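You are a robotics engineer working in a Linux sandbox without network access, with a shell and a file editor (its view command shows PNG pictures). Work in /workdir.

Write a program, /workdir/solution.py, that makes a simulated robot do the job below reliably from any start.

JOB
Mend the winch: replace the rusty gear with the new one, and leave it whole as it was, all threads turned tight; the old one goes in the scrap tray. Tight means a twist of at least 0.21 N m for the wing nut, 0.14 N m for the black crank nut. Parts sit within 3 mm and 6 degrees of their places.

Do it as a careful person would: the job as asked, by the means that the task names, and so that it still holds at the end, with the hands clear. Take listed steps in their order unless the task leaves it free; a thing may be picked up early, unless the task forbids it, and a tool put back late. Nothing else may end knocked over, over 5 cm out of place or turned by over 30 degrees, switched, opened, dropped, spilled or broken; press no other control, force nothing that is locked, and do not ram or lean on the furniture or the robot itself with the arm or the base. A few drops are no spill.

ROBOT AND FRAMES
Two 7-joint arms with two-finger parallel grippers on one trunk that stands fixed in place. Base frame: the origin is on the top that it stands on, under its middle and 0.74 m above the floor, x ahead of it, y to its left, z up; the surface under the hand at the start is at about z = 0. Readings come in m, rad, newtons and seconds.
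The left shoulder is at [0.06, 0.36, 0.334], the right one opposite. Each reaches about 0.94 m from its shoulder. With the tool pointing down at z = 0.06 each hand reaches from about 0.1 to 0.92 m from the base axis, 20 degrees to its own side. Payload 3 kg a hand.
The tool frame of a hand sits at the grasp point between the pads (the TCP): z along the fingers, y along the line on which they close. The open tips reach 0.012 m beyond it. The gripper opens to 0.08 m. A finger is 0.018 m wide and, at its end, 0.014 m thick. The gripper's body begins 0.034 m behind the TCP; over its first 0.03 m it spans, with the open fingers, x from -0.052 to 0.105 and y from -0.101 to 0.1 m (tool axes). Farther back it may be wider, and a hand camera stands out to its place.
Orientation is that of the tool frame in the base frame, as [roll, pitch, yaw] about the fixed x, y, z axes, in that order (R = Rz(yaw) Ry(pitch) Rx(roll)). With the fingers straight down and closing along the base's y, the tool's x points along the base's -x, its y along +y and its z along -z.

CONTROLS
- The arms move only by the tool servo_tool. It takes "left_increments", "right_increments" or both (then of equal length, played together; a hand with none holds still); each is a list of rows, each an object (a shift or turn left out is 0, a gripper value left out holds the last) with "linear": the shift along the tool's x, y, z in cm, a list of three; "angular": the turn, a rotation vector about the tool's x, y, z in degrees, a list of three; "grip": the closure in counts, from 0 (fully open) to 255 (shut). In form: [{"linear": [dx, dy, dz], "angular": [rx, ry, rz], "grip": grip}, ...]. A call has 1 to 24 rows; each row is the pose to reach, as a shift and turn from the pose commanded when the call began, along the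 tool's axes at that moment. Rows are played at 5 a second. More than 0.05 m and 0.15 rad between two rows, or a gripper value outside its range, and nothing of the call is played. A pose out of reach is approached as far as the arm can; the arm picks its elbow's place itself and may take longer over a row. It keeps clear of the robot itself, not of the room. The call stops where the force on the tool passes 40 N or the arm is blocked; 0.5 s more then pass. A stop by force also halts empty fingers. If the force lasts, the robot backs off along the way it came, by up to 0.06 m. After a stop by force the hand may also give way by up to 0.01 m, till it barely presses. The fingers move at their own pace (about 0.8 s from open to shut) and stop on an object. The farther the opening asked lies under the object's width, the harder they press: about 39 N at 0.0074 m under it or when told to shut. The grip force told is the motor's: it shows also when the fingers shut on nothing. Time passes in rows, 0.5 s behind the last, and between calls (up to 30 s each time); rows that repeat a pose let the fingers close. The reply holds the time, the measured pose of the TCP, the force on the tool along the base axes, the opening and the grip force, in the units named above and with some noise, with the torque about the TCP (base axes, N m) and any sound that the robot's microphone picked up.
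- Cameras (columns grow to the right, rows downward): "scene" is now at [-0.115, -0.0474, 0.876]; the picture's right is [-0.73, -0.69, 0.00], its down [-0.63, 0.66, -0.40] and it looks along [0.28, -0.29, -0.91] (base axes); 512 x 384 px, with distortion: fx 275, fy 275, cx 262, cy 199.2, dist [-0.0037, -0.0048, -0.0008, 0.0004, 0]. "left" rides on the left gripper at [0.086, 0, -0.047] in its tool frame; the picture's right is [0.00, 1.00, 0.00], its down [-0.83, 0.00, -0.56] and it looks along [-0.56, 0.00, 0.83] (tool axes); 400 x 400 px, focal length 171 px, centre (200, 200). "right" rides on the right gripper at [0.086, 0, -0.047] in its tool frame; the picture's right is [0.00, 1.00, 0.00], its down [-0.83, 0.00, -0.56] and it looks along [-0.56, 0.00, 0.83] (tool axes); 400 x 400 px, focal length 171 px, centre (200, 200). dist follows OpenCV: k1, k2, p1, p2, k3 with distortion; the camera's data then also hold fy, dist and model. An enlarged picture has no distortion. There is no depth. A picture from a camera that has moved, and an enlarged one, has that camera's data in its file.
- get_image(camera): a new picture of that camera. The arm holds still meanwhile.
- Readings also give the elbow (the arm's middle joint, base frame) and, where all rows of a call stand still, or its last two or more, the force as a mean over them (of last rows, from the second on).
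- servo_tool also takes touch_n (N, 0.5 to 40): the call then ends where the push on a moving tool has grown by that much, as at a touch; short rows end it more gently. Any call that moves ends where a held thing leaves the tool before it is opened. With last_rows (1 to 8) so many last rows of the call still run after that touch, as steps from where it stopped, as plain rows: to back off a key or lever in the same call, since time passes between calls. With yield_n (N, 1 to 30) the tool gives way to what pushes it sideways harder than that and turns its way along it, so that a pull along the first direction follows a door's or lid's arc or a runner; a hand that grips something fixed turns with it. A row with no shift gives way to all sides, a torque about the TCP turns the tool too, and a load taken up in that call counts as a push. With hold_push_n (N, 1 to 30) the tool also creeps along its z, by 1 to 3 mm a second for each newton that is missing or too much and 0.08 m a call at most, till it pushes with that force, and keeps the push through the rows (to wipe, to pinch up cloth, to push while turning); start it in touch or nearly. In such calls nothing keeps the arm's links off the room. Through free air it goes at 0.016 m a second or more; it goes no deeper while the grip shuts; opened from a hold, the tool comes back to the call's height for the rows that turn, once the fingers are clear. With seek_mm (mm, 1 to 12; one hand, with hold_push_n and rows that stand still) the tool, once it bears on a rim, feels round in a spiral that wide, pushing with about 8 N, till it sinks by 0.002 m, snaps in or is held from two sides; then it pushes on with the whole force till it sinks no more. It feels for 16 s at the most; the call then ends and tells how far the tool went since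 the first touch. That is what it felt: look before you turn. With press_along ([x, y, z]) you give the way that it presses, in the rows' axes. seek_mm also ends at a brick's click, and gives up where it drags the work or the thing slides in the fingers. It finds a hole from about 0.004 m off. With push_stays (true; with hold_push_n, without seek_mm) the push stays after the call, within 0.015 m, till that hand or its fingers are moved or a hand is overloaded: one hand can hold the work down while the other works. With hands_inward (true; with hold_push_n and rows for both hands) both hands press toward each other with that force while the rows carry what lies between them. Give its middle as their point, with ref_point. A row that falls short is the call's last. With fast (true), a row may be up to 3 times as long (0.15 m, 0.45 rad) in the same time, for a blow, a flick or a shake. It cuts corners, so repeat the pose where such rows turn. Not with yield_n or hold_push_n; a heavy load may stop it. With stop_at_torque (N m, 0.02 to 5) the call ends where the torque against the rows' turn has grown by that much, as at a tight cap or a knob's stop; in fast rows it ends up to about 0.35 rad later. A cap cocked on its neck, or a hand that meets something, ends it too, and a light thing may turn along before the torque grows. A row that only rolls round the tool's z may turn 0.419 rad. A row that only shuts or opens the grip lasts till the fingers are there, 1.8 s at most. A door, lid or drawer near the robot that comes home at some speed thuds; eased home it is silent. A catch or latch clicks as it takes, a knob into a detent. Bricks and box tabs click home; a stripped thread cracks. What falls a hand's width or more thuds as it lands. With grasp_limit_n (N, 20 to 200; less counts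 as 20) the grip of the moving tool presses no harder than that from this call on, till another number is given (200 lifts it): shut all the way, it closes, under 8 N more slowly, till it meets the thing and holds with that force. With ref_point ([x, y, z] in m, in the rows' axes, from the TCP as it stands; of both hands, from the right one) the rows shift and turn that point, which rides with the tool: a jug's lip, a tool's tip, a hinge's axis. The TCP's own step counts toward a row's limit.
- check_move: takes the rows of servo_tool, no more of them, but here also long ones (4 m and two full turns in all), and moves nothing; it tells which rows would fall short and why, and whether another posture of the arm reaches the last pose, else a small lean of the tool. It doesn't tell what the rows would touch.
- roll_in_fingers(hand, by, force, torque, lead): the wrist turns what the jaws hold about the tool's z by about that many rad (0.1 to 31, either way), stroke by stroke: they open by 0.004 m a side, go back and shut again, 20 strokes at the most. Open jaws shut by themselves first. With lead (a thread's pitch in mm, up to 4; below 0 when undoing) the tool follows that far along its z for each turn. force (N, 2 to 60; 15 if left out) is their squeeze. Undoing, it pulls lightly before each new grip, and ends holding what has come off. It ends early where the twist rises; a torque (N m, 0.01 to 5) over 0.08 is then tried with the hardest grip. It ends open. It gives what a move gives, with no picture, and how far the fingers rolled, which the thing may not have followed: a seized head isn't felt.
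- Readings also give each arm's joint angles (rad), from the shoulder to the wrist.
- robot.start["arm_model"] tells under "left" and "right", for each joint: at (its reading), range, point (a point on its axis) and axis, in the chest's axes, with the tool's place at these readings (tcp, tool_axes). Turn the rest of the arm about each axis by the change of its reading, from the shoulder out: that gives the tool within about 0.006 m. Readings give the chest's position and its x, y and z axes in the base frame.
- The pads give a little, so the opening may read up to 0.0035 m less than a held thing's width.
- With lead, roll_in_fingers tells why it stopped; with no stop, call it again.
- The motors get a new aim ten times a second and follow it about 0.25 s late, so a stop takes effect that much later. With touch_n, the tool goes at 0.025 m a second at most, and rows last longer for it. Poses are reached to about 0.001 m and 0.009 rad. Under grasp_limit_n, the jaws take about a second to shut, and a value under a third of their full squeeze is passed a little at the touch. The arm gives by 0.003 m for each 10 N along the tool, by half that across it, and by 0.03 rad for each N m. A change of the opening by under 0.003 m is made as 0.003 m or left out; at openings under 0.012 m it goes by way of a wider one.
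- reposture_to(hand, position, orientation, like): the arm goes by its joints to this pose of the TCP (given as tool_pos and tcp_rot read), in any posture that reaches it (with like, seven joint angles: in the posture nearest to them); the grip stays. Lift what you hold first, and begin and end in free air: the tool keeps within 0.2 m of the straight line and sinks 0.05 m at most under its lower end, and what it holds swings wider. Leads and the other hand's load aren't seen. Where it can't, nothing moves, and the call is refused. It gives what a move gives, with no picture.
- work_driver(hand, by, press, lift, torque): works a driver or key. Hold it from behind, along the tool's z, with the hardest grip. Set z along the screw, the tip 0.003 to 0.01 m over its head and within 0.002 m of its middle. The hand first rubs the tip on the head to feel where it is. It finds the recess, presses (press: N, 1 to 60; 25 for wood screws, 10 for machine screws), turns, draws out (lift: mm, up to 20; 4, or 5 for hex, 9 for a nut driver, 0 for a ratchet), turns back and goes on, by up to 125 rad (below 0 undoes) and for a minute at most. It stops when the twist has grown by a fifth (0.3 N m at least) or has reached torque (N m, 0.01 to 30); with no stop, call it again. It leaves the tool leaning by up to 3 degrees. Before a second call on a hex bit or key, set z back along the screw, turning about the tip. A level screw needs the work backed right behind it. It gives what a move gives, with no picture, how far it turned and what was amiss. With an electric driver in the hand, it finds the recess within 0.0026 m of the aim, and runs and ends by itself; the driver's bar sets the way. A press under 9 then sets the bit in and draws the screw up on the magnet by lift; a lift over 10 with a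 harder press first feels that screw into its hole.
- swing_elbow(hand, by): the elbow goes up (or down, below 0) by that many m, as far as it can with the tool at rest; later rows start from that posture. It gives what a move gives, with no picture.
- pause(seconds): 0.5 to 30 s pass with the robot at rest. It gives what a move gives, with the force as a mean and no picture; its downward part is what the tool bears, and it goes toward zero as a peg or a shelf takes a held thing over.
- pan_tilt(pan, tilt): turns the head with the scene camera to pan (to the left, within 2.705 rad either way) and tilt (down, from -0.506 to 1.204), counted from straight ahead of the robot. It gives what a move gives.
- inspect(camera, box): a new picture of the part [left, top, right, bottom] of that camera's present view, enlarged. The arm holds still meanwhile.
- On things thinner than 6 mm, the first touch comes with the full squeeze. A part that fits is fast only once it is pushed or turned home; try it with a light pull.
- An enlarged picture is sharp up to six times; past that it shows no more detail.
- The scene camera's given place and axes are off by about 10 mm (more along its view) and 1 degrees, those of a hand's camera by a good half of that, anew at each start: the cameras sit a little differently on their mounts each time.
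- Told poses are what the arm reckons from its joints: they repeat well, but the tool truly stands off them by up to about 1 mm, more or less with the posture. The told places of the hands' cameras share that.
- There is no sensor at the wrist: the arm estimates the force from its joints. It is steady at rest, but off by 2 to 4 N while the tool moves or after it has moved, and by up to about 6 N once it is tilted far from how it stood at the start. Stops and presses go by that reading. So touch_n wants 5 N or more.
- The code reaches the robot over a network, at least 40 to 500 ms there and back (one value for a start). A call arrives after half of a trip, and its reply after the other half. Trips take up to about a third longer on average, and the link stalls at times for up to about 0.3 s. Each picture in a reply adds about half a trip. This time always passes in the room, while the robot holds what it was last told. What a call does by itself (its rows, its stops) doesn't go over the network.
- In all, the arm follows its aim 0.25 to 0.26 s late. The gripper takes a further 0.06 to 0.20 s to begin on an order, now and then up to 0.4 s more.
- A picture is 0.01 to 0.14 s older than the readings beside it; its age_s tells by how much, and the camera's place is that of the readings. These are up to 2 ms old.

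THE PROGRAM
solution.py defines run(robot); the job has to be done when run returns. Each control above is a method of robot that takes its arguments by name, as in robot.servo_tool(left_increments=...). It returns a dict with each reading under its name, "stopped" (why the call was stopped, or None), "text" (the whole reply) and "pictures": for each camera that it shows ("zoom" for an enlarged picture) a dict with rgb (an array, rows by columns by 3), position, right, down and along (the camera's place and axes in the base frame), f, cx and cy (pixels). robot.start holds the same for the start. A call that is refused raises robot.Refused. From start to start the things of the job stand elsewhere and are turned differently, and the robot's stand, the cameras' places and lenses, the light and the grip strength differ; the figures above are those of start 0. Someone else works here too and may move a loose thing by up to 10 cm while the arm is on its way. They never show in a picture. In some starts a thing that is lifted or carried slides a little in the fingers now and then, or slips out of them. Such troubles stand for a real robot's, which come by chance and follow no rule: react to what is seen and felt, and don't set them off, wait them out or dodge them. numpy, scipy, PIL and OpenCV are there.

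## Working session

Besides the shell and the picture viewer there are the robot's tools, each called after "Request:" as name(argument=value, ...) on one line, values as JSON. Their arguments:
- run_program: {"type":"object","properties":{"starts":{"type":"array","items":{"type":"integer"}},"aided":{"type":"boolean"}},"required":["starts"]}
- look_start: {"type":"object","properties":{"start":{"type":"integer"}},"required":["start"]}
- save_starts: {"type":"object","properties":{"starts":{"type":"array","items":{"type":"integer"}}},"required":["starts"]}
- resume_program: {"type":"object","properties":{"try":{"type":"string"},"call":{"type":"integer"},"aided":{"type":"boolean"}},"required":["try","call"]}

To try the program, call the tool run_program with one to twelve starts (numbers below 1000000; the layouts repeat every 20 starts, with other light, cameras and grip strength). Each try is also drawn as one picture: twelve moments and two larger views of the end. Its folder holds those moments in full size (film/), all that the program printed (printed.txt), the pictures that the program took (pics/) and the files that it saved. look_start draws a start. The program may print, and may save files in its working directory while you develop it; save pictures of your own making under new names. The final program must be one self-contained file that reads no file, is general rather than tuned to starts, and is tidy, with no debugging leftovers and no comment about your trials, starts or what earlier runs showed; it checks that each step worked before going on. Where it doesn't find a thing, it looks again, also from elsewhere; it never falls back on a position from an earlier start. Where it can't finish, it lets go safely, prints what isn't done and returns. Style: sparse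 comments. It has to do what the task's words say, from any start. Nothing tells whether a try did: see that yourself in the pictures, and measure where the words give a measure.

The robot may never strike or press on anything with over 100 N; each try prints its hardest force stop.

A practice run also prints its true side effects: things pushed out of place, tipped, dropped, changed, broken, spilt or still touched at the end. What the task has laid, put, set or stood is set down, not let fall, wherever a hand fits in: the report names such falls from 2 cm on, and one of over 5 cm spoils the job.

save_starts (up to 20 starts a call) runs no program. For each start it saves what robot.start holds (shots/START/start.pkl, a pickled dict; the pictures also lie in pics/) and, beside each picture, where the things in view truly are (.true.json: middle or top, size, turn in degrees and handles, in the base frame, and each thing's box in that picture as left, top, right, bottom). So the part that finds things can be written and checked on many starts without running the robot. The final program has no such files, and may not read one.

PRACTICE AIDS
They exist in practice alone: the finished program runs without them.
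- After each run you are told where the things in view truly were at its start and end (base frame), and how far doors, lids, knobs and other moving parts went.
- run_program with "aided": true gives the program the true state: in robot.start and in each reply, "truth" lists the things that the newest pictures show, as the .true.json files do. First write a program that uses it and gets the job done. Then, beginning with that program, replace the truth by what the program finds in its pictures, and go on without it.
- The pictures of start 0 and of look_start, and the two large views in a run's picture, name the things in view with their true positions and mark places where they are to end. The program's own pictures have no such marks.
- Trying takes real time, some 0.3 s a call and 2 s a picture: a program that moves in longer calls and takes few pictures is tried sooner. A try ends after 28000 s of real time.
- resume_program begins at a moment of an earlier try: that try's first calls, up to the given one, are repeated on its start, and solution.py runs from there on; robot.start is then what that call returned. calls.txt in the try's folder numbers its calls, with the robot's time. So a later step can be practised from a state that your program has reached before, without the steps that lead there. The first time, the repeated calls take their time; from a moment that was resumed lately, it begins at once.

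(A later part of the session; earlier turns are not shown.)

View /tmp/m.png

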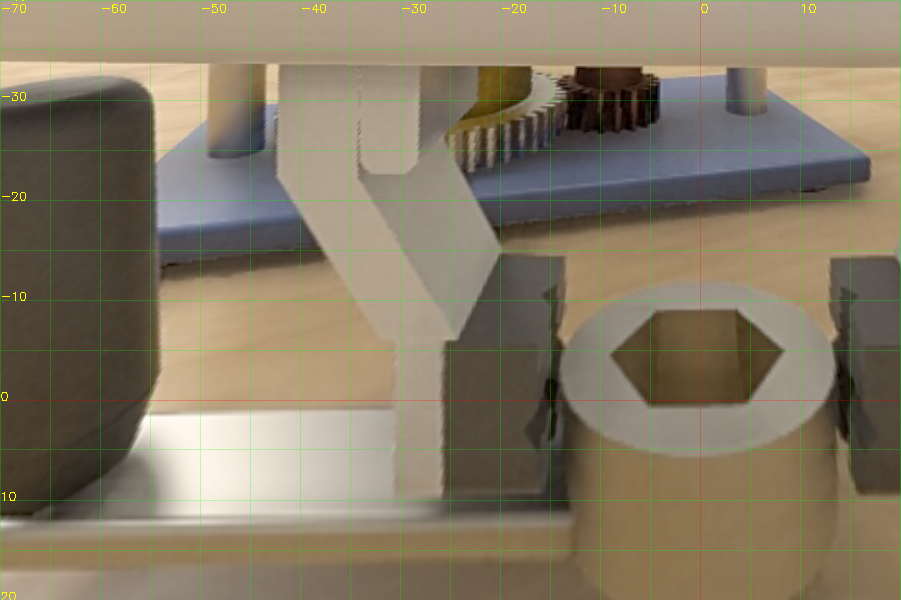

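```bash
cd /workdir; ls; ls dev src; wc -l src/*; cat src/10_geometry.py src/20_shapes.py src/30_vision.py
```

```text
__pycache__
dev
pics
runs
shots
solution.py
src
start0
dev:
base.py
build.sh
geo.py
lay.py
lib.py
log.py
mont.py
shapes_param.py
show.sh
st.py
surv.py
x_cal.py
x_reach.py
x_survey.py

src:
10_geometry.py
20_shapes.py
30_vision.py
35_colour.py
40_arm.py
50_things.py
60_eyes.py
70_hands.py
80_job.py
  167 src/10_geometry.py
   74 src/20_shapes.py
  209 src/30_vision.py
   82 src/35_colour.py
  207 src/40_arm.py
  101 src/50_things.py
  124 src/60_eyes.py
  149 src/70_hands.py
  281 src/80_job.py
 1394 total
import math

import cv2
import numpy as np
from scipy.spatial.transform import Rotation

PI = math.pi
X, Y, Z = np.eye(3)


def wrap(a, period=2 * PI):
    return (a + period / 2) % period - period / 2


def norm(v):
    return float(np.linalg.norm(v))


def unit(v):
    return v / (np.linalg.norm(v, axis=-1, keepdims=True) + 1e-12)


def turn(vector):
    return Rotation.from_rotvec(vector).as_matrix()


def turn_vector(R):
    return Rotation.from_matrix(R).as_rotvec()


def pose(p=(0, 0, 0), R=None):
    T = np.eye(4)
    T[:3, 3] = p
    if R is not None:
        T[:3, :3] = R
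    return T


def level(p, yaw=0.0):
    return pose(p, turn(yaw * Z))


def inverse(T):
    return pose(-T[:3, :3].T @ T[:3, 3], T[:3, :3].T)


def apply(T, points):
    return np.asarray(points, float) @ T[:3, :3].T + T[:3, 3]


def moved(T, shift):
    return pose(T[:3, 3] + shift, T[:3, :3])


def heading(T):
    return math.atan2(T[1, 0] - T[0, 1], T[0, 0] + T[1, 1])


def lean(T):
    return math.acos(np.clip(T[2, 2], -1, 1))


def circle(count):
    a = (np.arange(count) + 0.5) * 2 * PI / count
    return np.c_[np.cos(a), np.sin(a), np.zeros(count)]


class Shape:
    """Edge samples, round walls and convex solids of a rigid thing, in metres."""

    def __init__(self, spacing=0.002, roughness=0.00025):
        self.spacing, self.roughness = spacing, roughness
        self.edges = np.zeros((0, 4, 3))  # point, tangent, normals of the two faces
        self.blunt = np.zeros(0, bool)  # such edges show only in the outline
        self.walls, self.solids = [], []

    def edge(self, points, tangent, first, second):
        block = np.stack(np.broadcast_arrays(points, tangent, first, second), 1)
        self.edges = np.concatenate([self.edges, block])
        self.blunt = np.r_[self.blunt, np.zeros(len(block), bool)]
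        return self

    def rounded(self):
        self.blunt[:] = True
        return self

    def line(self, a, b, first, second):
        count = max(1, int(norm(b - a) / self.spacing + 0.3))
        steps = (np.arange(count)[:, None] + 0.5) / count
        return self.edge(a + steps * (b - a), unit(b - a), first, second)

    def ring(self, x, y, radius, z, face=Z, outer=False):
        out = circle(max(12, int(2 * PI * radius / self.spacing)))
        return self.edge([x, y, z] + radius * out, np.cross(Z, out), face, out if outer else face)

    def outline(self, corners, z, face=Z):
        corners = np.c_[corners, np.full(len(corners), z)]
        for a, b in zip(corners, np.roll(corners, -1, 0)):
            self.line(a, b, face, face)
        return self

    def prism(self, corners, low, high, edges='top foot sides'):
        corners = np.c_[corners, np.zeros(len(corners))]
        nexts = np.roll(corners, -1, 0)
        outs = unit(np.cross(nexts - corners, Z))
        for a, b, out, before in zip(corners, nexts, outs, np.roll(outs, 1, 0)):
            if 'top' in edges:
                self.line(a + high * Z, b + high * Z, Z, out)
            if 'foot' in edges:
                self.line(a + low * Z, b + low * Z, -Z, out)
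            if 'sides' in edges:
                self.line(a + low * Z, a + high * Z, before, out)
        planes = np.r_[np.c_[outs, -(outs * corners).sum(1)], [[0, 0, 1, -high], [0, 0, -1, low]]]
        self.solids.append((planes, np.r_[corners + low * Z, corners + high * Z]))
        return self

    def box(self, x0, x1, y0, y1, low, high, edges='top foot sides'):
        return self.prism(np.array([[x0, y0], [x1, y0], [x1, y1], [x0, y1]]), low, high, edges)

    def cylinder(self, x, y, radius, low, high, edges='top foot sides'):
        if 'top' in edges:
            self.ring(x, y, radius, high, Z, True)
        if 'foot' in edges:
            self.ring(x, y, radius, low, -Z, True)
        if 'sides' in edges:
            self.walls.append((np.array([x, y, low]), np.array([x, y, high]), radius))
        return self.prism([x, y] + radius * circle(16)[:, :2], low, high, '')

    def add(self, other, T=np.eye(4)):
        edges = other.edges @ T[:3, :3].T
        edges[:, 0] += T[:3, 3]
        self.edges, self.blunt = np.concatenate([self.edges, edges]), np.r_[self.blunt, other.blunt]
        self.walls += [(apply(T, a), apply(T, b), radius) for a, b, radius in other.walls]
        self.solids += [(planes @ inverse(T), apply(T, hull)) for planes, hull in other.solids]
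        return self

    def corners(self):
        return np.concatenate([hull for _, hull in self.solids])

    def hides(self, points, eye):
        hidden = np.zeros(len(points), bool)
        for planes, _ in self.solids:
            start = points @ planes[:, :3].T + planes[:, 3] + 0.0003
            slope = planes[:, :3] @ eye + planes[:, 3] + 0.0003 - start
            cross = -start / np.where(abs(slope) < 1e-12, 1e-12, slope)
            enter = np.where(slope < 0, cross, 0).max(1).clip(0)
            leave = np.where(slope >= 0, cross, 1).min(1).clip(None, 1)
            hidden |= enter < leave
        return hidden

    def seen_from(self, eye):
        """Points and tangents of the edges and outlines that are visible from eye."""
        sight = unit(eye - self.edges[:, 0])
        facing = np.einsum('ni,nki->nk', sight, self.edges[:, 2:]) > 0.03
        found = [self.edges[facing.any(1) & ~(self.blunt & facing.all(1)), :2]]
        for a, b, radius in self.walls:
            axis = unit(b - a)
            across = eye - a - axis * (axis @ (eye - a))
            if norm(across) > 2 * radius:
                c = radius / norm(across)
                count = max(1, int(norm(b - a) / self.spacing + 0.3))
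                middle = a + (np.arange(count)[:, None] + 0.5) / count * (b - a) + radius * c * unit(across)
                side = radius * math.sqrt(1 - c * c) * np.cross(axis, unit(across))
                found += [np.stack(np.broadcast_arrays(middle + s * side, axis), 1) for s in (-1, 1)]
        found = np.concatenate(found)
        found = found[~self.hides(found[:, 0], eye)]
        return found[:, 0], found[:, 1]


# The winch's axes: x from the drum to the spindle, y toward the crank's handle, z up.
STUD, SPINDLE, DRUM, PIN_TOP = 0.076, 0.029, -0.025, 0.109
UPRIGHT = pose(R=np.array([X, Z, -Y]).T)
SIDEWAYS = pose(R=np.array([Y, Z, X]).T)


def hexagon(flat):
    return circle(6)[:, :2] * flat / math.cos(PI / 6)


def frame_shape():
    s = Shape(0.003).box(-0.0952, 0.0952, -0.0501, 0.0501, 0.0068, 0.0092).rounded()
    s.spacing = 0.002
    for x in (-STUD, STUD):
        s.cylinder(x, 0, 0.007, 0.009, 0.054, 'top sides').cylinder(x, 0, 0.0029, 0.054, 0.066, 'sides')
    s.cylinder(DRUM, 0, 0.041, 0.012, 0.024, '').cylinder(DRUM, 0, 0.034, 0.024, 0.0521, 'top')
    s.cylinder(SPINDLE, 0, 0.009, 0.009, 0.012, 'top').cylinder(SPINDLE, 0, 0.0044, 0.012, 0.1, 'sides')
    return s.cylinder(SPINDLE, 0, 0.004, 0.1, 0.109, 'sides')


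def plate_shape():
    s = Shape().box(-0.092, 0.092, -0.023, 0.023, 0, 0.004)
    s.box(-0.0498, 0.0498, 0.0234, 0.0258, 0, 0.0116).box(-0.0498, 0.0498, -0.0258, -0.0234, 0, 0.0116)
    for x, radius in ((-STUD, 0.0033), (STUD, 0.0033), (DRUM, 0.0049), (SPINDLE, 0.0117)):
        s.ring(x, 0, radius, 0.004).ring(x, 0, radius, 0, -Z)
    return s


def gear_shape():
    s = Shape(0.0015).cylinder(0, 0, 0.0135, 0, 0.012, '').cylinder(0, 0, 0.011, 0.012, 0.0715)
    s.prism(hexagon(0.0085), 0.0715, 0.087, 'top sides')
    return s.ring(0, 0, 0.005, 0.087).ring(0, 0, 0.005, 0, -Z)


def knob_shape():
    s = Shape(0.0015, 0.0005).cylinder(0, 0, 0.0148, 0, 0.0148, 'foot sides')
    return s.ring(0, 0, 0.0133, 0.016).ring(0, 0, 0.004, 0, -Z)


def crank_shape():
    s = Shape(0.0015).box(-0.0089, 0.0089, 0.012, 0.085, 0.003, 0.004, 'top foot').rounded()
    s.cylinder(0, 0, 0.0155, 0, 0.016).outline(hexagon(0.0087), 0.016).outline(hexagon(0.0087), 0, -Z)
    return s.cylinder(0, 0.075, 0.0102, 0.01, 0.046, 'sides')


def wing_shape():
    s = Shape(0.001).cylinder(0, 0, 0.0075, 0, 0.01).ring(0, 0, 0.0033, 0.01).ring(0, 0, 0.0033, 0, -Z)
    profile = np.array([[7.5, 3.3], [16, 9.3], [16.5, 17], [14.8, 18.7], [10.3, 18.8], [6.2, 10]]) / 1000
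    blade = Shape(0.001).prism(profile, -0.0016, 0.0016, 'top foot')
    return s.add(blade, UPRIGHT).add(blade, level(0 * Z, PI) @ UPRIGHT)


def tray_shape():
    rim = np.array([[-0.075, -0.06], [0.075, -0.06], [0.075, 0.06], [-0.075, 0.06]])
    return Shape(0.004).prism(rim, 0, 0.035).outline(rim, 0.035)


def finger_shape(width):
    """The clear edges of both fingers in the tool's axes; lengths in mm from the pad's face."""
    lines = (((9, 1, 10.1), (9, 13, 10.1)), ((9, 9.5, -4), (9, 9.5, 9)), ((9, 14.35, -4), (9, 14.35, 9)),
             ((-9, 1, -4.75), (-9, 7, -4.75)), ((-9, 0.25, -4.5), (-9, 0.25, 1)), ((-8, 8, -5.5), (8, 8, -5.5)),
             ((9, 15.9, -5.5), (9, 23.6, -17.5)), ((-9, 8, -5.5), (-9, 15.7, -17.5)))
    blocks = (((0.3, -4.7), (14.3, -4.7), (14.3, 10), (0.3, 10)), ((26.5, -34), (34, -34), (15.8, -5.5), (8.1, -5.5)))
    s = Shape(0.001)
    for side in (-1, 1):
        for ends in lines:
            a, b = (np.array(ends) / 1000 + width / 2 * Y) * [1, side, 1]
            s.line(a, b, X, X)
        for corners in blocks:
            corners = (np.array(corners) / 1000 + [width / 2, 0]) * [side, 1]
            s.add(Shape().prism(corners[::side], -0.009, 0.009, ''), SIDEWAYS)
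    return s.box(-0.052, 0.052, -0.1, 0.1, -0.036, -0.034, '')


def sample(image, uv):
    """Bilinear values of image at an (n, k, 2) array of pixel places."""
    uv = (uv - 0.5).astype(np.float32)
    return cv2.remap(image, uv[..., 0], uv[..., 1], cv2.INTER_LINEAR, borderMode=cv2.BORDER_REPLICATE)


class Mount:
    """Where a hand's camera sits on its tool: as told, and the measured correction."""

    def __init__(self, told):
        self.told, self.error = told, np.zeros(6)

    def true(self):
        return self.told @ pose(self.error[:3], turn(self.error[3:]))


def camera_pose(picture):
    axes = np.c_[picture['right'], picture['down'], picture['along']]
    return pose(picture['position'], Rotation.from_matrix(axes).as_matrix())


class View:
    """A picture with its camera; for a hand's camera also the tool's pose and its fingers."""

    def __init__(self, picture, mount=None, width=None):
        self.rgb = np.ascontiguousarray(picture['rgb'][:, :, :3])
        self.image = cv2.GaussianBlur(self.rgb.astype(np.float32), (0, 0), 0.8)
        self.size = np.array(self.rgb.shape[1::-1])
        self.f, self.centre = picture['f'], np.array([picture['cx'], picture['cy']])
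        self.mount, self.told, self.fingers, self.maps = mount, camera_pose(picture), None, {}
        if mount:
            self.tool = self.told @ inverse(mount.told)
            if width is not None:
                self.fingers = finger_shape(width)

    def camera(self):
        return self.tool @ self.mount.true() if self.mount else self.told

    def project(self, points):
        c = apply(inverse(self.camera()), points)
        return self.f * c[..., :2] / np.maximum(c[..., 2:], 1e-3) + self.centre

    def on_level(self, uv, z):
        T = self.camera()
        rays = np.concatenate([(uv - self.centre) / self.f, np.ones(uv.shape[:-1] + (1,))], -1) @ T[:3, :3].T
        return T[:3, 3] + rays * ((z - T[2, 3]) / np.minimum(rays[..., 2:], -1e-3))

    def inside(self, uv, margin=3):
        return ((uv > margin) & (uv < self.size - margin)).all(-1)

    def visible(self, shape, T, others=()):
        """Visible edge points of a shape (its own axes), with their pixels and normals."""
        eye = self.camera()[:3, 3]
        points, tangents = shape.seen_from(apply(inverse(T), eye))
        world = apply(T, points)
        uv = self.project(world)
        along = self.project(apply(T, points + 1e-4 * tangents)) - uv
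        keep = self.inside(uv)
        if self.fingers and shape is not self.fingers:
            others = list(others) + [(self.fingers, self.tool)]
        for other, at in others:
            keep &= ~other.hides(apply(inverse(at), world), apply(inverse(at), eye))
        return points[keep], uv[keep], unit(along[keep])[:, ::-1] * [1, -1]

    def edges(self, uv, normals, reach):
        """The clearest edge near each pixel along its normal: offset and contrast."""
        steps = np.arange(-math.ceil(reach) - 1.5, math.ceil(reach) + 1.6, 0.5)
        line = uv[:, None] + steps[:, None] * normals[:, None]
        along = (normals[:, ::-1] * [1, -1])[:, None]
        values = sum(sample(self.image, line + k * along) for k in (-1.5, 0, 1.5)) / 3
        slope = np.linalg.norm(values[:, 4:] - values[:, :-4], axis=2)
        steps, rows = steps[2:-2], np.arange(len(uv))
        contrast = slope / (values[:, 2:-2].mean(2) + 30)
        peak = (slope[:, 1:-1] >= slope[:, :-2]) & (slope[:, 1:-1] > slope[:, 2:])
        merit = peak * np.sqrt(contrast[:, 1:-1].clip(0, 0.5)) * np.exp(-0.7 * (steps[1:-1] / reach) ** 2)
        best = merit.argmax(1) + 1
        a, b, c = (slope[rows, best + k] for k in (-1, 0, 1))
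        offset = steps[best] + (0.25 * (a - c) / np.minimum(a - 2 * b + c, -1e-6)).clip(-0.5, 0.5)
        return offset, contrast[rows, best] * peak[rows, best - 1]

    def ridges(self, radius):
        """Edge strength for eight directions of the normal, spread by radius pixels."""
        radius = max(1, round(radius))
        if radius not in self.maps:
            gx, gy = (cv2.Sobel(self.image, cv2.CV_32F, k, 1 - k) / 4 for k in (1, 0))
            light = self.image.mean(2) + 30
            slopes = [np.linalg.norm(math.cos(k * PI / 8) * gx + math.sin(k * PI / 8) * gy, axis=2) / light for k in range(8)]
            disc = cv2.getStructuringElement(cv2.MORPH_ELLIPSE, (2 * radius - 1,) * 2)
            strengths = [np.sqrt(((slopes[k] - 1.5 * slopes[k - 4] - 0.03) / 0.2).clip(0, 1)) for k in range(8)]
            maps = np.stack([cv2.GaussianBlur(cv2.dilate(s, disc), (0, 0), 0.3 + radius / 2) for s in strengths])
            maps[:, [0, -1]] = maps[:, :, [0, -1]] = 0
            self.maps[radius] = maps
        return self.maps[radius]

    def scale(self, point):
        """Pixels a metre at that point."""
        return self.f / max(0.03, apply(inverse(self.camera()), point)[2])

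    def cover(self, shape, T):
        """Mask of the pixels that the shape fills."""
        mask = np.zeros(self.rgb.shape[:2], np.uint8)
        for _, hull in shape.solids:
            corners = self.project(apply(T, hull)).clip(-5000, 5000)
            cv2.fillConvexPoly(mask, cv2.convexHull(corners.astype(np.int32)), 1)
        return mask > 0


def grid(span, step, axes=(X, Y)):
    ticks = np.arange(-round(span / step), round(span / step) + 1) * step
    return np.stack(np.meshgrid(*[ticks] * len(axes)), -1).reshape(-1, len(axes)) @ np.array(axes)


def search(views, shape, poses, shifts, step, others=()):
    """Each pose at its best shift, as (score, pose), the best first."""
    ranked = []
    for T in poses:
        total, count = np.zeros(len(shifts)), 1e-9
        for view in views:
            points, _, normals = view.visible(shape, T, others)
            if len(points) < 10:
                continue
            few = np.linspace(0, len(points) - 1, min(len(points), 200)).astype(int)
            bins = np.round(np.arctan2(normals[few, 1], normals[few, 0]) * 8 / PI).astype(int) % 8
            back = inverse(view.camera())
            c = (apply(back @ T, points[few]) + (shifts @ back[:3, :3].T)[:, None]).astype(np.float32)
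            u, v = ((view.f * c[..., k] / c[..., 2] + view.centre[k]).clip(0, view.size[k] - 1).astype(int) for k in (0, 1))
            total += view.ridges(0.7 * step * view.scale(T[:3, 3]))[bins, v, u].sum(1)
            count += len(few)
        best = total.argmax()
        ranked.append((total[best] / count, moved(T, shifts[best])))
    return sorted(ranked, key=lambda entry: -entry[0])


def edge_rows(view, shape, T, reach, others):
    """Pixel misfits of the edges, their weights, and their slopes by the pose and by the mount."""
    points, uv, normals = view.visible(shape, T, others)
    if not len(points):
        return np.zeros(0), np.zeros(0), np.zeros((0, 6)), np.zeros((0, 6))
    slack = max(1.0, view.scale(T[:3, 3]) * shape.roughness)
    offset, contrast = view.edges(uv, normals, reach * slack)
    camera, arms = view.camera(), points @ T[:3, :3].T
    c = apply(inverse(camera), arms + T[:3, 3])
    pull = view.f / c[:, 2:] * np.c_[normals, -(normals * c[:, :2]).sum(1) / c[:, 2]] / slack
    outer = pull @ camera[:3, :3].T
    trust = ((contrast - 0.03) / 0.1).clip(0, 1)
    return offset / slack, trust, np.c_[outer, np.cross(arms, outer)], -np.c_[pull, np.cross(c, pull)]


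def support(views, shape, T, others=()):
    """The share of the shape's edges that the pictures show where they should be."""
    rows = [edge_rows(view, shape, T, 1.5, others) for view in views]
    hits = np.concatenate([trust * np.exp(-(miss / 1.2) ** 2) for miss, trust, _, _ in rows])
    return hits.sum() / max(len(hits), 30)


def fit(views, shape, T, spread, others=(), prior=None, axes=np.eye(3), mount=None, reaches=(5, 3, 2, 1.5, 1.5)):
    """Refines a pose on the edges; spread is its play about prior (shifts and turns along axes).
    With mount, that is corrected too, with the fingers as a second witness."""
    prior = T if prior is None else prior
    frame = np.kron(np.eye(2), axes)
    stiffness = np.zeros((12, 12))
    stiffness[:6, :6] = frame @ np.diag(np.array(spread, float) ** -2) @ frame.T
    stiffness[6:, 6:] = np.diag(np.repeat([0.01, 0.015], 3) ** -2 if mount else np.full(6, 1e18))
    for reach in reaches:
        rows = [edge_rows(view, shape, T, reach, others) for view in views] if shape else []
        for view in views if mount else ():
            miss, trust, by_pose, by_mount = edge_rows(view, view.fingers, view.tool, reach, ())
            rows.append((miss, trust, 0 * by_pose, by_mount))
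        miss, trust, by_pose, by_mount = (np.concatenate(column) for column in zip(*rows))
        slopes = np.c_[by_pose, by_mount]
        if not mount:
            trust = trust / math.sqrt(1 + trust.sum() / 4)  # neighbouring edges err alike
        off = np.r_[T[:3, 3] - prior[:3, 3], turn_vector(T[:3, :3] @ prior[:3, :3].T), mount.error if mount else np.zeros(6)]
        step = np.zeros(12)
        for _ in range(6):
            weighted = slopes.T * (trust / (1 + ((miss - slopes @ step) / (0.35 * reach)) ** 2) ** 2 / 2)
            step = np.linalg.solve(weighted @ slopes + stiffness, weighted @ miss - stiffness @ off)
        T = pose(T[:3, 3] + step[:3], turn(step[3:6]) @ T[:3, :3])
        if mount:
            mount.error = mount.error + step[6:]
    return T


def turned(T, angles, axis=Z):
    return [pose(T[:3, 3], turn(a * axis) @ T[:3, :3]) for a in angles]


def match(views, shape, poses, shifts, step, spread, others=(), axes=np.eye(3), tries=3):
    """The best supported pose near any of the poses, and its support."""
    fits = [fit(views, shape, T, spread, others, axes=axes) for _, T in search(views, shape, poses, shifts, step, others)[:tries]]
    return max(((T, support(views, shape, T, others)) for T in fits), key=lambda entry: entry[1])


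def sight_fingers(views):
    """Corrects a mount by the fingers alone, starting from the picture that shows them best."""
    mount, found = views[0].mount, []
    for view in views:
        mount.error = np.zeros(6)
        axes = view.camera()[:3, :3]
        for span, step in ((0.009, 0.0015), (0.002, 0.0005)):
            shifts = grid(span, step, axes.T * [[1.5], [1.5], [3]])
            T = search([view], view.fingers, [view.tool], shifts, 1.5 * step)[0][1]
            mount.error[:3] -= axes.T @ (T[:3, 3] - view.tool[:3, 3])
        fit([view], None, np.eye(4), np.ones(6), mount=mount)
        found.append((sum(support([each], each.fingers, each.tool) for each in views), mount.error))
    mount.error = max(found, key=lambda entry: entry[0])[1]
    fit(views, None, np.eye(4), np.ones(6), mount=mount, reaches=(2, 1.5))
```

```bash
cd /workdir; cat src/35_colour.py src/40_arm.py src/50_things.py
```

```text
def colours(view):
    """Masks of the colours that matter, judged against the bench's wood."""
    logs = np.log(view.image + 8)
    red, blue, light = logs[..., 0] - logs[..., 1], logs[..., 2] - logs[..., 1], logs.mean(2)
    woody = (abs(red - 0.2) < 0.12) & (abs(blue + 0.37) < 0.16)
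    usual = [np.median(c[woody]) for c in (red, blue, light)] if woody.mean() > 0.03 else (0.2, -0.37, 4.6)
    red, blue, light = red - usual[0], blue - usual[1], light - usual[2]
    pale = (abs(red + 0.17) < 0.12) & (blue > 0.17) & (blue < 0.56)
    return {'wood': (abs(red) < 0.08) & (abs(blue - 0.01) < 0.15),
            'blue': (red < -0.26) & (blue > 0.56),
            'gold': blue < -0.33,
            'red': (red > 0.38) & (blue > -0.15),
            'rust': (red > 0.12) & (blue > -0.05) & (light < -0.2),
            'black': (red < 0.05) & (blue > 0.1) & (blue < 0.6) & (light < -0.45),
            'steel': pale & (light > -0.45)}


def blobs(view, colour, z, least, most):
    """Patches of a colour with an area (m2) in that range: their middles at height z, and areas."""
    mask = cv2.morphologyEx(colours(view)[colour].astype(np.uint8), cv2.MORPH_CLOSE, np.ones((5, 5), np.uint8))
    _, _, stats, middles = cv2.connectedComponentsWithStats(mask)
    found = []
    for pixels, uv in zip(stats[1:, cv2.CC_STAT_AREA], middles[1:]):
        point = view.on_level(uv + 0.5, z)
        area = pixels / view.scale(point) ** 2
        if pixels > 5 and least < area < most and -0.05 < point[0] < 0.62 and abs(point[1]) < 0.8:
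            found.append((point, area))
    return found


def colour_share(view, colour, shape, T):
    mask = view.cover(shape, T)
    return colours(view)[colour][mask].sum() / max(mask.sum(), 1)


class Bench:
    """A map of the bench from above. What isn't seen as bare wood is taken to rise steeply."""
    CELL, ORIGIN = 0.005, np.array([-0.15, -1.0])

    def __init__(self):
        x, y = np.meshgrid(np.arange(-0.15, 0.8, self.CELL), np.arange(-1.0, 1.0, self.CELL), indexing='ij')
        self.cells = np.stack([x, y, 0 * x], -1)
        self.bare = np.zeros(x.shape, bool)

    def learn(self, view):
        uv = view.project(self.cells)
        wood = sample(colours(view)['wood'].astype(np.float32), uv.clip(-10, 2000)) > 0.5
        near = self.distance(view.camera()[:3, 3]) < 0.55
        self.bare |= cv2.morphologyEx((wood & near & view.inside(uv)).astype(np.uint8), cv2.MORPH_OPEN, np.ones((3, 3), np.uint8)) > 0

    def distance(self, point):
        return np.linalg.norm(self.cells[..., :2] - point[:2], axis=2)

    def index(self, points):
        cells = np.round((points[..., :2] - self.ORIGIN) / self.CELL).astype(np.int32)
        return cells.clip(0, np.array(self.bare.shape, np.int32) - 1)

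    def footprint(self, points, margin=0.0):
        mask = cv2.fillConvexPoly(np.zeros(self.bare.shape, np.uint8), cv2.convexHull(self.index(points)[:, ::-1].copy()), 1)
        return self.widened(mask, margin) > 0

    def widened(self, field, margin):
        return cv2.dilate(field, cv2.getStructuringElement(cv2.MORPH_ELLIPSE, (2 * round(margin / self.CELL) + 1,) * 2))

    def heights(self, things, margin):
        strange = cv2.morphologyEx((~self.bare).astype(np.uint8), cv2.MORPH_OPEN, np.ones((4, 4), np.uint8))
        depth = cv2.distanceTransform(strange, cv2.DIST_L2, 5) * self.CELL
        depth = cv2.dilate(depth, np.ones((1, 25), np.uint8))
        field = np.where(strange, np.minimum(2 * depth, 0.27), -0.005).astype(np.float32)
        for shape, T in things:
            for _, hull in shape.solids:
                points = apply(T, hull)
                field[self.footprint(points) & (field < points[:, 2].max())] = points[:, 2].max()
        return self.widened(field, margin)

    def overlap(self, field, poses, points):
        """How deep the points reach into the field at each of the poses."""
        world = points @ poses[:, :3, :3].transpose(0, 2, 1) + poses[:, None, :3, 3]
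        cells = self.index(world)
        return (field[cells[..., 0], cells[..., 1]] - world[..., 2]).max(1)


FLIP = pose(R=np.diag([-1.0, 1.0, -1.0]))
HIGH = 0.33  # the fingers pass over everything on the bench
WRIST = 2.0  # how far the wrist is turned from its middle, rad
BODY = np.concatenate([grid(0.05, 0.0125) * [1, 2, 1] - 0.028 * Z, grid(0.03, 0.015) * [1, 1.5, 1] + [0.08, 0, -0.028],
                       0.065 * circle(12) - 0.13 * Z, 0.075 * circle(12) - 0.2 * Z, 0.075 * circle(12) - 0.28 * Z])


class Setback(Exception):
    """A step went wrong in a way that a new look and try may mend."""


class Stuck(Exception):
    """The job can't go on."""


def hand(p, yaw):
    return level(p, yaw) @ FLIP


def hand_yaw(T):
    return np.arctan2(-T[..., 1, 0] - T[..., 0, 1], T[..., 1, 1] - T[..., 0, 0])


def fingertips(width):
    return np.array([[x, side * (width / 2 + y), z] for x in (-0.009, 0.009) for side in (-1, 1)
                     for y, z in ((0, 0.011), (0.014, 0.011), (0.025, -0.018))])


class Arm:
    def __init__(self, robot, side):
        self.robot, self.side = robot, side
        self.sign = 1 if side == 'right' else -1
        self.shoulder = np.array(robot.start['arm_model'][side]['point'][0]) * [1, 1, 0]
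        self.read(robot.start)
        self.goal = self.at
        picture = robot.start['pictures'][side]
        self.mount = Mount(inverse(self.at) @ camera_pose(picture))
        self.lens = picture['f'], picture['cx']
        self.home = self.station(0.34, -0.15)
        self.held = None  # the part in the fingers

    def read(self, reply):
        def get(name):
            return np.array(reply['%s_%s' % (self.side, name)], float)

        self.at = pose(get('tool_pos'), Rotation.from_euler('xyz', get('tcp_rot')).as_matrix())
        self.force, self.twist = get('ft_force'), get('wrist_torque')[2]
        self.width, self.joints = float(get('width')), get('joint angles')
        return reply

    def radius(self, p):
        return np.linalg.norm((p - self.shoulder)[..., :2], axis=-1)

    def bearing(self, p):
        return np.arctan2(p[..., 1] - self.shoulder[1], p[..., 0] - self.shoulder[0])

    def around(self, radius, bearing, z):
        return self.shoulder + [radius * math.cos(bearing), radius * math.sin(bearing), z]

    def middle(self, p):
        """The yaw at which the wrist is in the middle of its range."""
        return self.bearing(p) + self.sign * PI / 4

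    def wrist(self, T):
        return wrap(hand_yaw(T) - self.middle(T[..., :3, 3]))

    def over(self, p, wrist=0.0):
        return hand(p, self.middle(p) + wrist)

    def station(self, radius, inward):
        return self.over(self.around(radius, self.sign * inward, HIGH))

    def crowding(self, p):
        """How far (m) places lie outside the zone in which this hand works with ease."""
        other = np.linalg.norm((p - self.shoulder * [1, -1, 0])[..., :2], axis=-1)
        gaps = 0.31 - self.radius(p), self.radius(p) - 0.74, 0.265 - other, 0.2 - np.linalg.norm(p[..., :2], axis=-1)
        return np.maximum(gaps, 0).sum(0)

    def strain(self, T):
        return self.crowding(T[..., :3, 3] - 0.2 * T[..., :3, 2]) + 0.2 * np.maximum(abs(self.wrist(T)) - WRIST, 0)

    def rows(self, poses, widths=None):
        rows, last = [], np.zeros(3)
        for k, T in enumerate(poses):
            step = inverse(self.goal) @ T
            vector = turn_vector(step[:3, :3])
            if norm(last) > 2 and vector @ last < 0:
                vector = vector - 2 * PI * unit(vector)
            last = vector
            rows.append({'linear': (step[:3, 3] * 100).tolist(), 'angular': np.degrees(vector).tolist()})
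            if widths and widths.get(k) is not None:
                rows[-1]['grip'] = int(round(np.clip(255 * (1 - widths[k] / 0.08), 0, 255)))
        return {self.side + '_increments': rows}

    def reaches(self, poses):
        return 'fall short' not in self.robot.check_move(**self.rows(poses))['text']

    def play(self, poses, widths=None, **options):
        """One call of up to 24 poses; widths maps a row to the opening asked there. Tells why it stopped."""
        start = self.goal
        stopped = self.read(self.robot.servo_tool(**self.rows(poses, widths), **options))['stopped']
        self.goal = self.at if stopped else poses[-1]
        if stopped and "row's line" in stopped:
            way = unit(poses[-1][:3, 3] - start[:3, 3])
            self.goal = moved(poses[-1], way * (way @ (self.at[:3, 3] - poses[-1][:3, 3])))
        if self.held and self.width < self.held.least_width:
            part, self.held = self.held, None
            part.pose, part.lost = self.at @ part.in_hand, True
            raise Setback('the %s slipped out of the fingers' % part.name)
        return stopped

    def line(self, start, end, count=40):
        """Poses on a straight way that keeps off the shoulder and never winds the wrist past its stops."""
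        a, b = start[:3, 3], end[:3, 3]
        wrists = [self.wrist(T) for T in (start, end)]
        leans = [turn_vector(hand(0 * Z, hand_yaw(T))[:3, :3].T @ T[:3, :3]) for T in (start, end)]
        nearest = min(self.radius(a), self.radius(b), 0.32)
        poses = []
        for t in np.linspace(0, 1, count + 1):
            p = a + t * (b - a)
            p = self.around(max(self.radius(p), nearest), self.bearing(p), p[2])
            poses.append(self.over(p, wrists[0] + t * (wrists[1] - wrists[0])) @ pose(R=turn(leans[0] + t * (leans[1] - leans[0]))))
        return np.array(poses)

    def follow(self, poses, step=0.03, swing=0.13, width=None, **options):
        """Plays a way, cut into rows of that length; tells why it stopped."""
        poses = [self.goal] + list(poses)
        moves = [(b[:3, 3] - a[:3, 3], turn_vector(b[:3, :3] @ a[:3, :3].T)) for a, b in zip(poses, poses[1:])]
        cost = np.cumsum([0] + [max(norm(shift) / step, norm(vector) / swing, 1e-6) for shift, vector in moves])
        count, rows = math.ceil(cost[-1]), []
        for place in np.interp(np.arange(1, count + 1) / count * cost[-1], cost, range(len(cost))):
            k = min(int(place), len(moves) - 1)
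            shift, vector = ((place - k) * part for part in moves[k])
            rows.append(pose(poses[k][:3, 3] + shift, turn(vector) @ poses[k][:3, :3]))
        for k in range(0, count, 24):
            stopped = self.play(rows[k:k + 24], {0: width}, **options)
            if stopped:
                return stopped
        return None

    def miss(self, target):
        off = inverse(target) @ self.at
        return max(norm(off[:3, 3]), 0.08 * norm(turn_vector(off[:3, :3])))

    def run_through(self, poses, within=0.003, **options):
        """A way through free air that has to arrive."""
        if self.follow(poses, **options):
            raise Setback('the %s arm met something on its way' % self.side)
        for _ in range(2):
            if within < self.miss(poses[-1]) < 0.03:
                self.goal = self.at
                self.follow(poses[-1:])
        if self.miss(poses[-1]) > max(within, 0.003):
            self.goal = self.at
            raise Setback('the %s arm fell short' % self.side)

    def move(self, target, within=0.003, **options):
        self.run_through(self.line(self.goal, target), within, **options)

    def rise(self, z, **options):
        if self.goal[2, 3] < z - 0.001:
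            self.run_through([moved(self.goal, (z - self.goal[2, 3]) * Z)], 0.01, **options)

    def lower(self, target, force=6):
        """Goes slowly down until the push grows by force; tells how far over the target it ended."""
        self.goal = self.at
        self.follow([moved(target, max((self.at - target)[2, 3] - 0.003, 0) * Z), target], 0.005, touch_n=force)
        return (self.at - target)[2, 3]

    def pull(self, height, force):
        """Goes slowly up; tells whether nothing held the hand back."""
        target = moved(self.goal, height * Z)
        return not self.follow([target], 0.005, touch_n=force) and (target - self.at)[2, 3] < 0.002

    def jaws(self, width):
        self.play([self.goal], {0: width})

    def let_go(self, width):
        part, self.held = self.held, None
        if part:
            part.pose = self.at @ part.in_hand
        self.jaws(width)

    def rest(self):
        self.read(self.robot.pause(seconds=0.5))

    def straighten(self):
        """Brings an elbow that has drifted sideways back up."""
        if abs(self.joints[2]) > 0.45:
            self.read(self.robot.swing_elbow(hand=self.side, by=0.2))
            self.goal = self.at

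    def look(self, points=None, margin=0.01):
        """A picture from the hand, enlarged round the points."""
        if points is None:
            return View(self.robot.get_image(camera=self.side)['pictures'][self.side], self.mount, self.width)
        f, half = self.lens
        c = apply(inverse(self.at @ self.mount.true()), points)
        depth = np.maximum(c[:, 2:], 0.03)
        uv, pad = f * c[:, :2] / depth + half, f * margin / depth
        low, high = (uv - pad).min(0).clip(0, 2 * half), (uv + pad).max(0).clip(0, 2 * half)
        size = int(np.clip((high - low).max(), half / 3, 2 * half))
        corner = ((low + high - size) / 2).clip(0, 2 * half - size).astype(int)
        reply = self.robot.inspect(camera=self.side, box=corner.tolist() + (corner + size).tolist())
        return View(reply['pictures']['zoom'], self.mount, self.width)


# How freely a pose may be fitted: three shifts (m) and three turns (rad).
ON_BENCH = 0.005, 0.005, 0.0003, 0.003, 0.003, 0.2
ON_PIN = 0.0005, 0.0005, 0.002, 0.02, 0.02, 0.3
IN_HAND = 0.0004, 0.0002, 0.0004, 0.005, 0.02, 0.01
SLID = 0.002, 0.0003, 0.004, 0.01, 0.1, 0.02
THREAD = 12 * PI  # the length of the winch's threads


class Thing:
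    """Something that the job needs; period is the turn after which it looks the same."""

    def __init__(self, name, shape, colour, period):
        self.name, self.shape, self.colour, self.period = name, shape, colour, period
        self.pose, self.lost = None, False

    def corners(self):
        return apply(self.pose, self.shape.corners())

    def outline(self):
        return np.concatenate([self.shape.corners(), self.shape.edges[::5, 0]])

    def turns(self, span, step=0.003):
        """Turns about z to try within that span, each moving the thing's rim by step."""
        step /= np.linalg.norm(self.shape.corners()[:, :2], axis=1).max()
        return grid(min(span, self.period / 2), step, ([1],))[:, 0]


class Part(Thing):
    """A thing that the fingers take: at grip, with the hand at one of the yaws (degrees)."""

    def __init__(self, name, shape, colour, period, seat, grip, yaws, width, opening):
        super().__init__(name, shape, colour, period)
        self.seat, self.grip, self.yaws = pose(seat), np.array(grip), np.radians(yaws)
        self.width, self.least_width, self.opening = width, max(0.001, width - 0.005), opening
        self.in_hand = None

    def holds(self, tilts=(0,)):
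        return [hand(self.grip, yaw) @ pose(R=turn(tilt * Y)) for tilt in tilts for yaw in self.yaws]


class Nut(Part):
    """A threaded part; the fingers have to rise by hop to turn back over it."""

    def __init__(self, *part, pitch, tight, hop):
        super().__init__(*part)
        self.pitch, self.tight, self.hop = pitch, tight, hop
        self.undone = 0.0  # rad from its tight place

    def height(self, turned=0.0):
        return np.clip(self.undone + turned, 0, THREAD) * self.pitch / (2 * PI)


def gear(name, colour):
    return Part(name, gear_shape(), colour, PI / 3, (SPINDLE, 0, 0.012), (0, 0, 0.085), range(30, 360, 60), 0.017, 0.035)


def wing_nut(x):
    return Nut('wing nut', wing_shape(), 'steel', PI, (x, 0, 0.058), (0, 0, 0.024), (0, 180), 0.0026, 0.014,
               pitch=0.001, tight=0.21, hop=0.01)


def black_nut():
    return Nut('black nut', knob_shape(), 'black', 0, (SPINDLE, 0, 0.1), (0, 0, 0.0155), range(0, 360, 30), 0.0285, 0.04,
               pitch=0.00125, tight=0.14, hop=0)


def crank():
    return Part('crank', crank_shape(), 'steel', 2 * PI, (SPINDLE, 0, 0.0835), (0, 0, 0.0185), (0, 180), 0.03, 0.045)


def cover_plate():
    return Part('cover plate', plate_shape(), 'blue', 2 * PI, (0, 0, 0.054), (-0.03, 0, 0.0155), (0, 180), 0.0517, 0.07)


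class Winch(Part):
    """The frame with the parts that are on it. Whole, it is held by the cover plate, leaning away from the crank."""

    def __init__(self, parts):
        super().__init__('winch', frame_shape(), 'blue', 2 * PI, (0, 0, 0), (0, 0, 0), (), 0.05, 0.07)
        self.frame, self.fitted, self.least_width = self.shape, {}, 0.04
        for part in parts:
            self.take(part, part.seat)

    def take(self, part, seat):
        self.fitted[part] = seat
        self.rebuild()

    def give_up(self, part):
        del self.fitted[part]
        self.rebuild()

    def rebuild(self):
        self.shape = Shape().add(self.frame)
        for part, seat in self.fitted.items():
            self.shape.add(part.shape, seat)

    def holds(self, tilts=None):
        return [pose([x, 0, z], turn(tilt * Y)) @ hand(0 * Z, yaw)
                for x, z, tilt, yaw in ((-0.04, 0.068, -0.2, 0), (-0.04, 0.068, -0.35, PI), (0.083, 0.059, 0.5, PI), (0.083, 0.059, 0.6, 0))]
```

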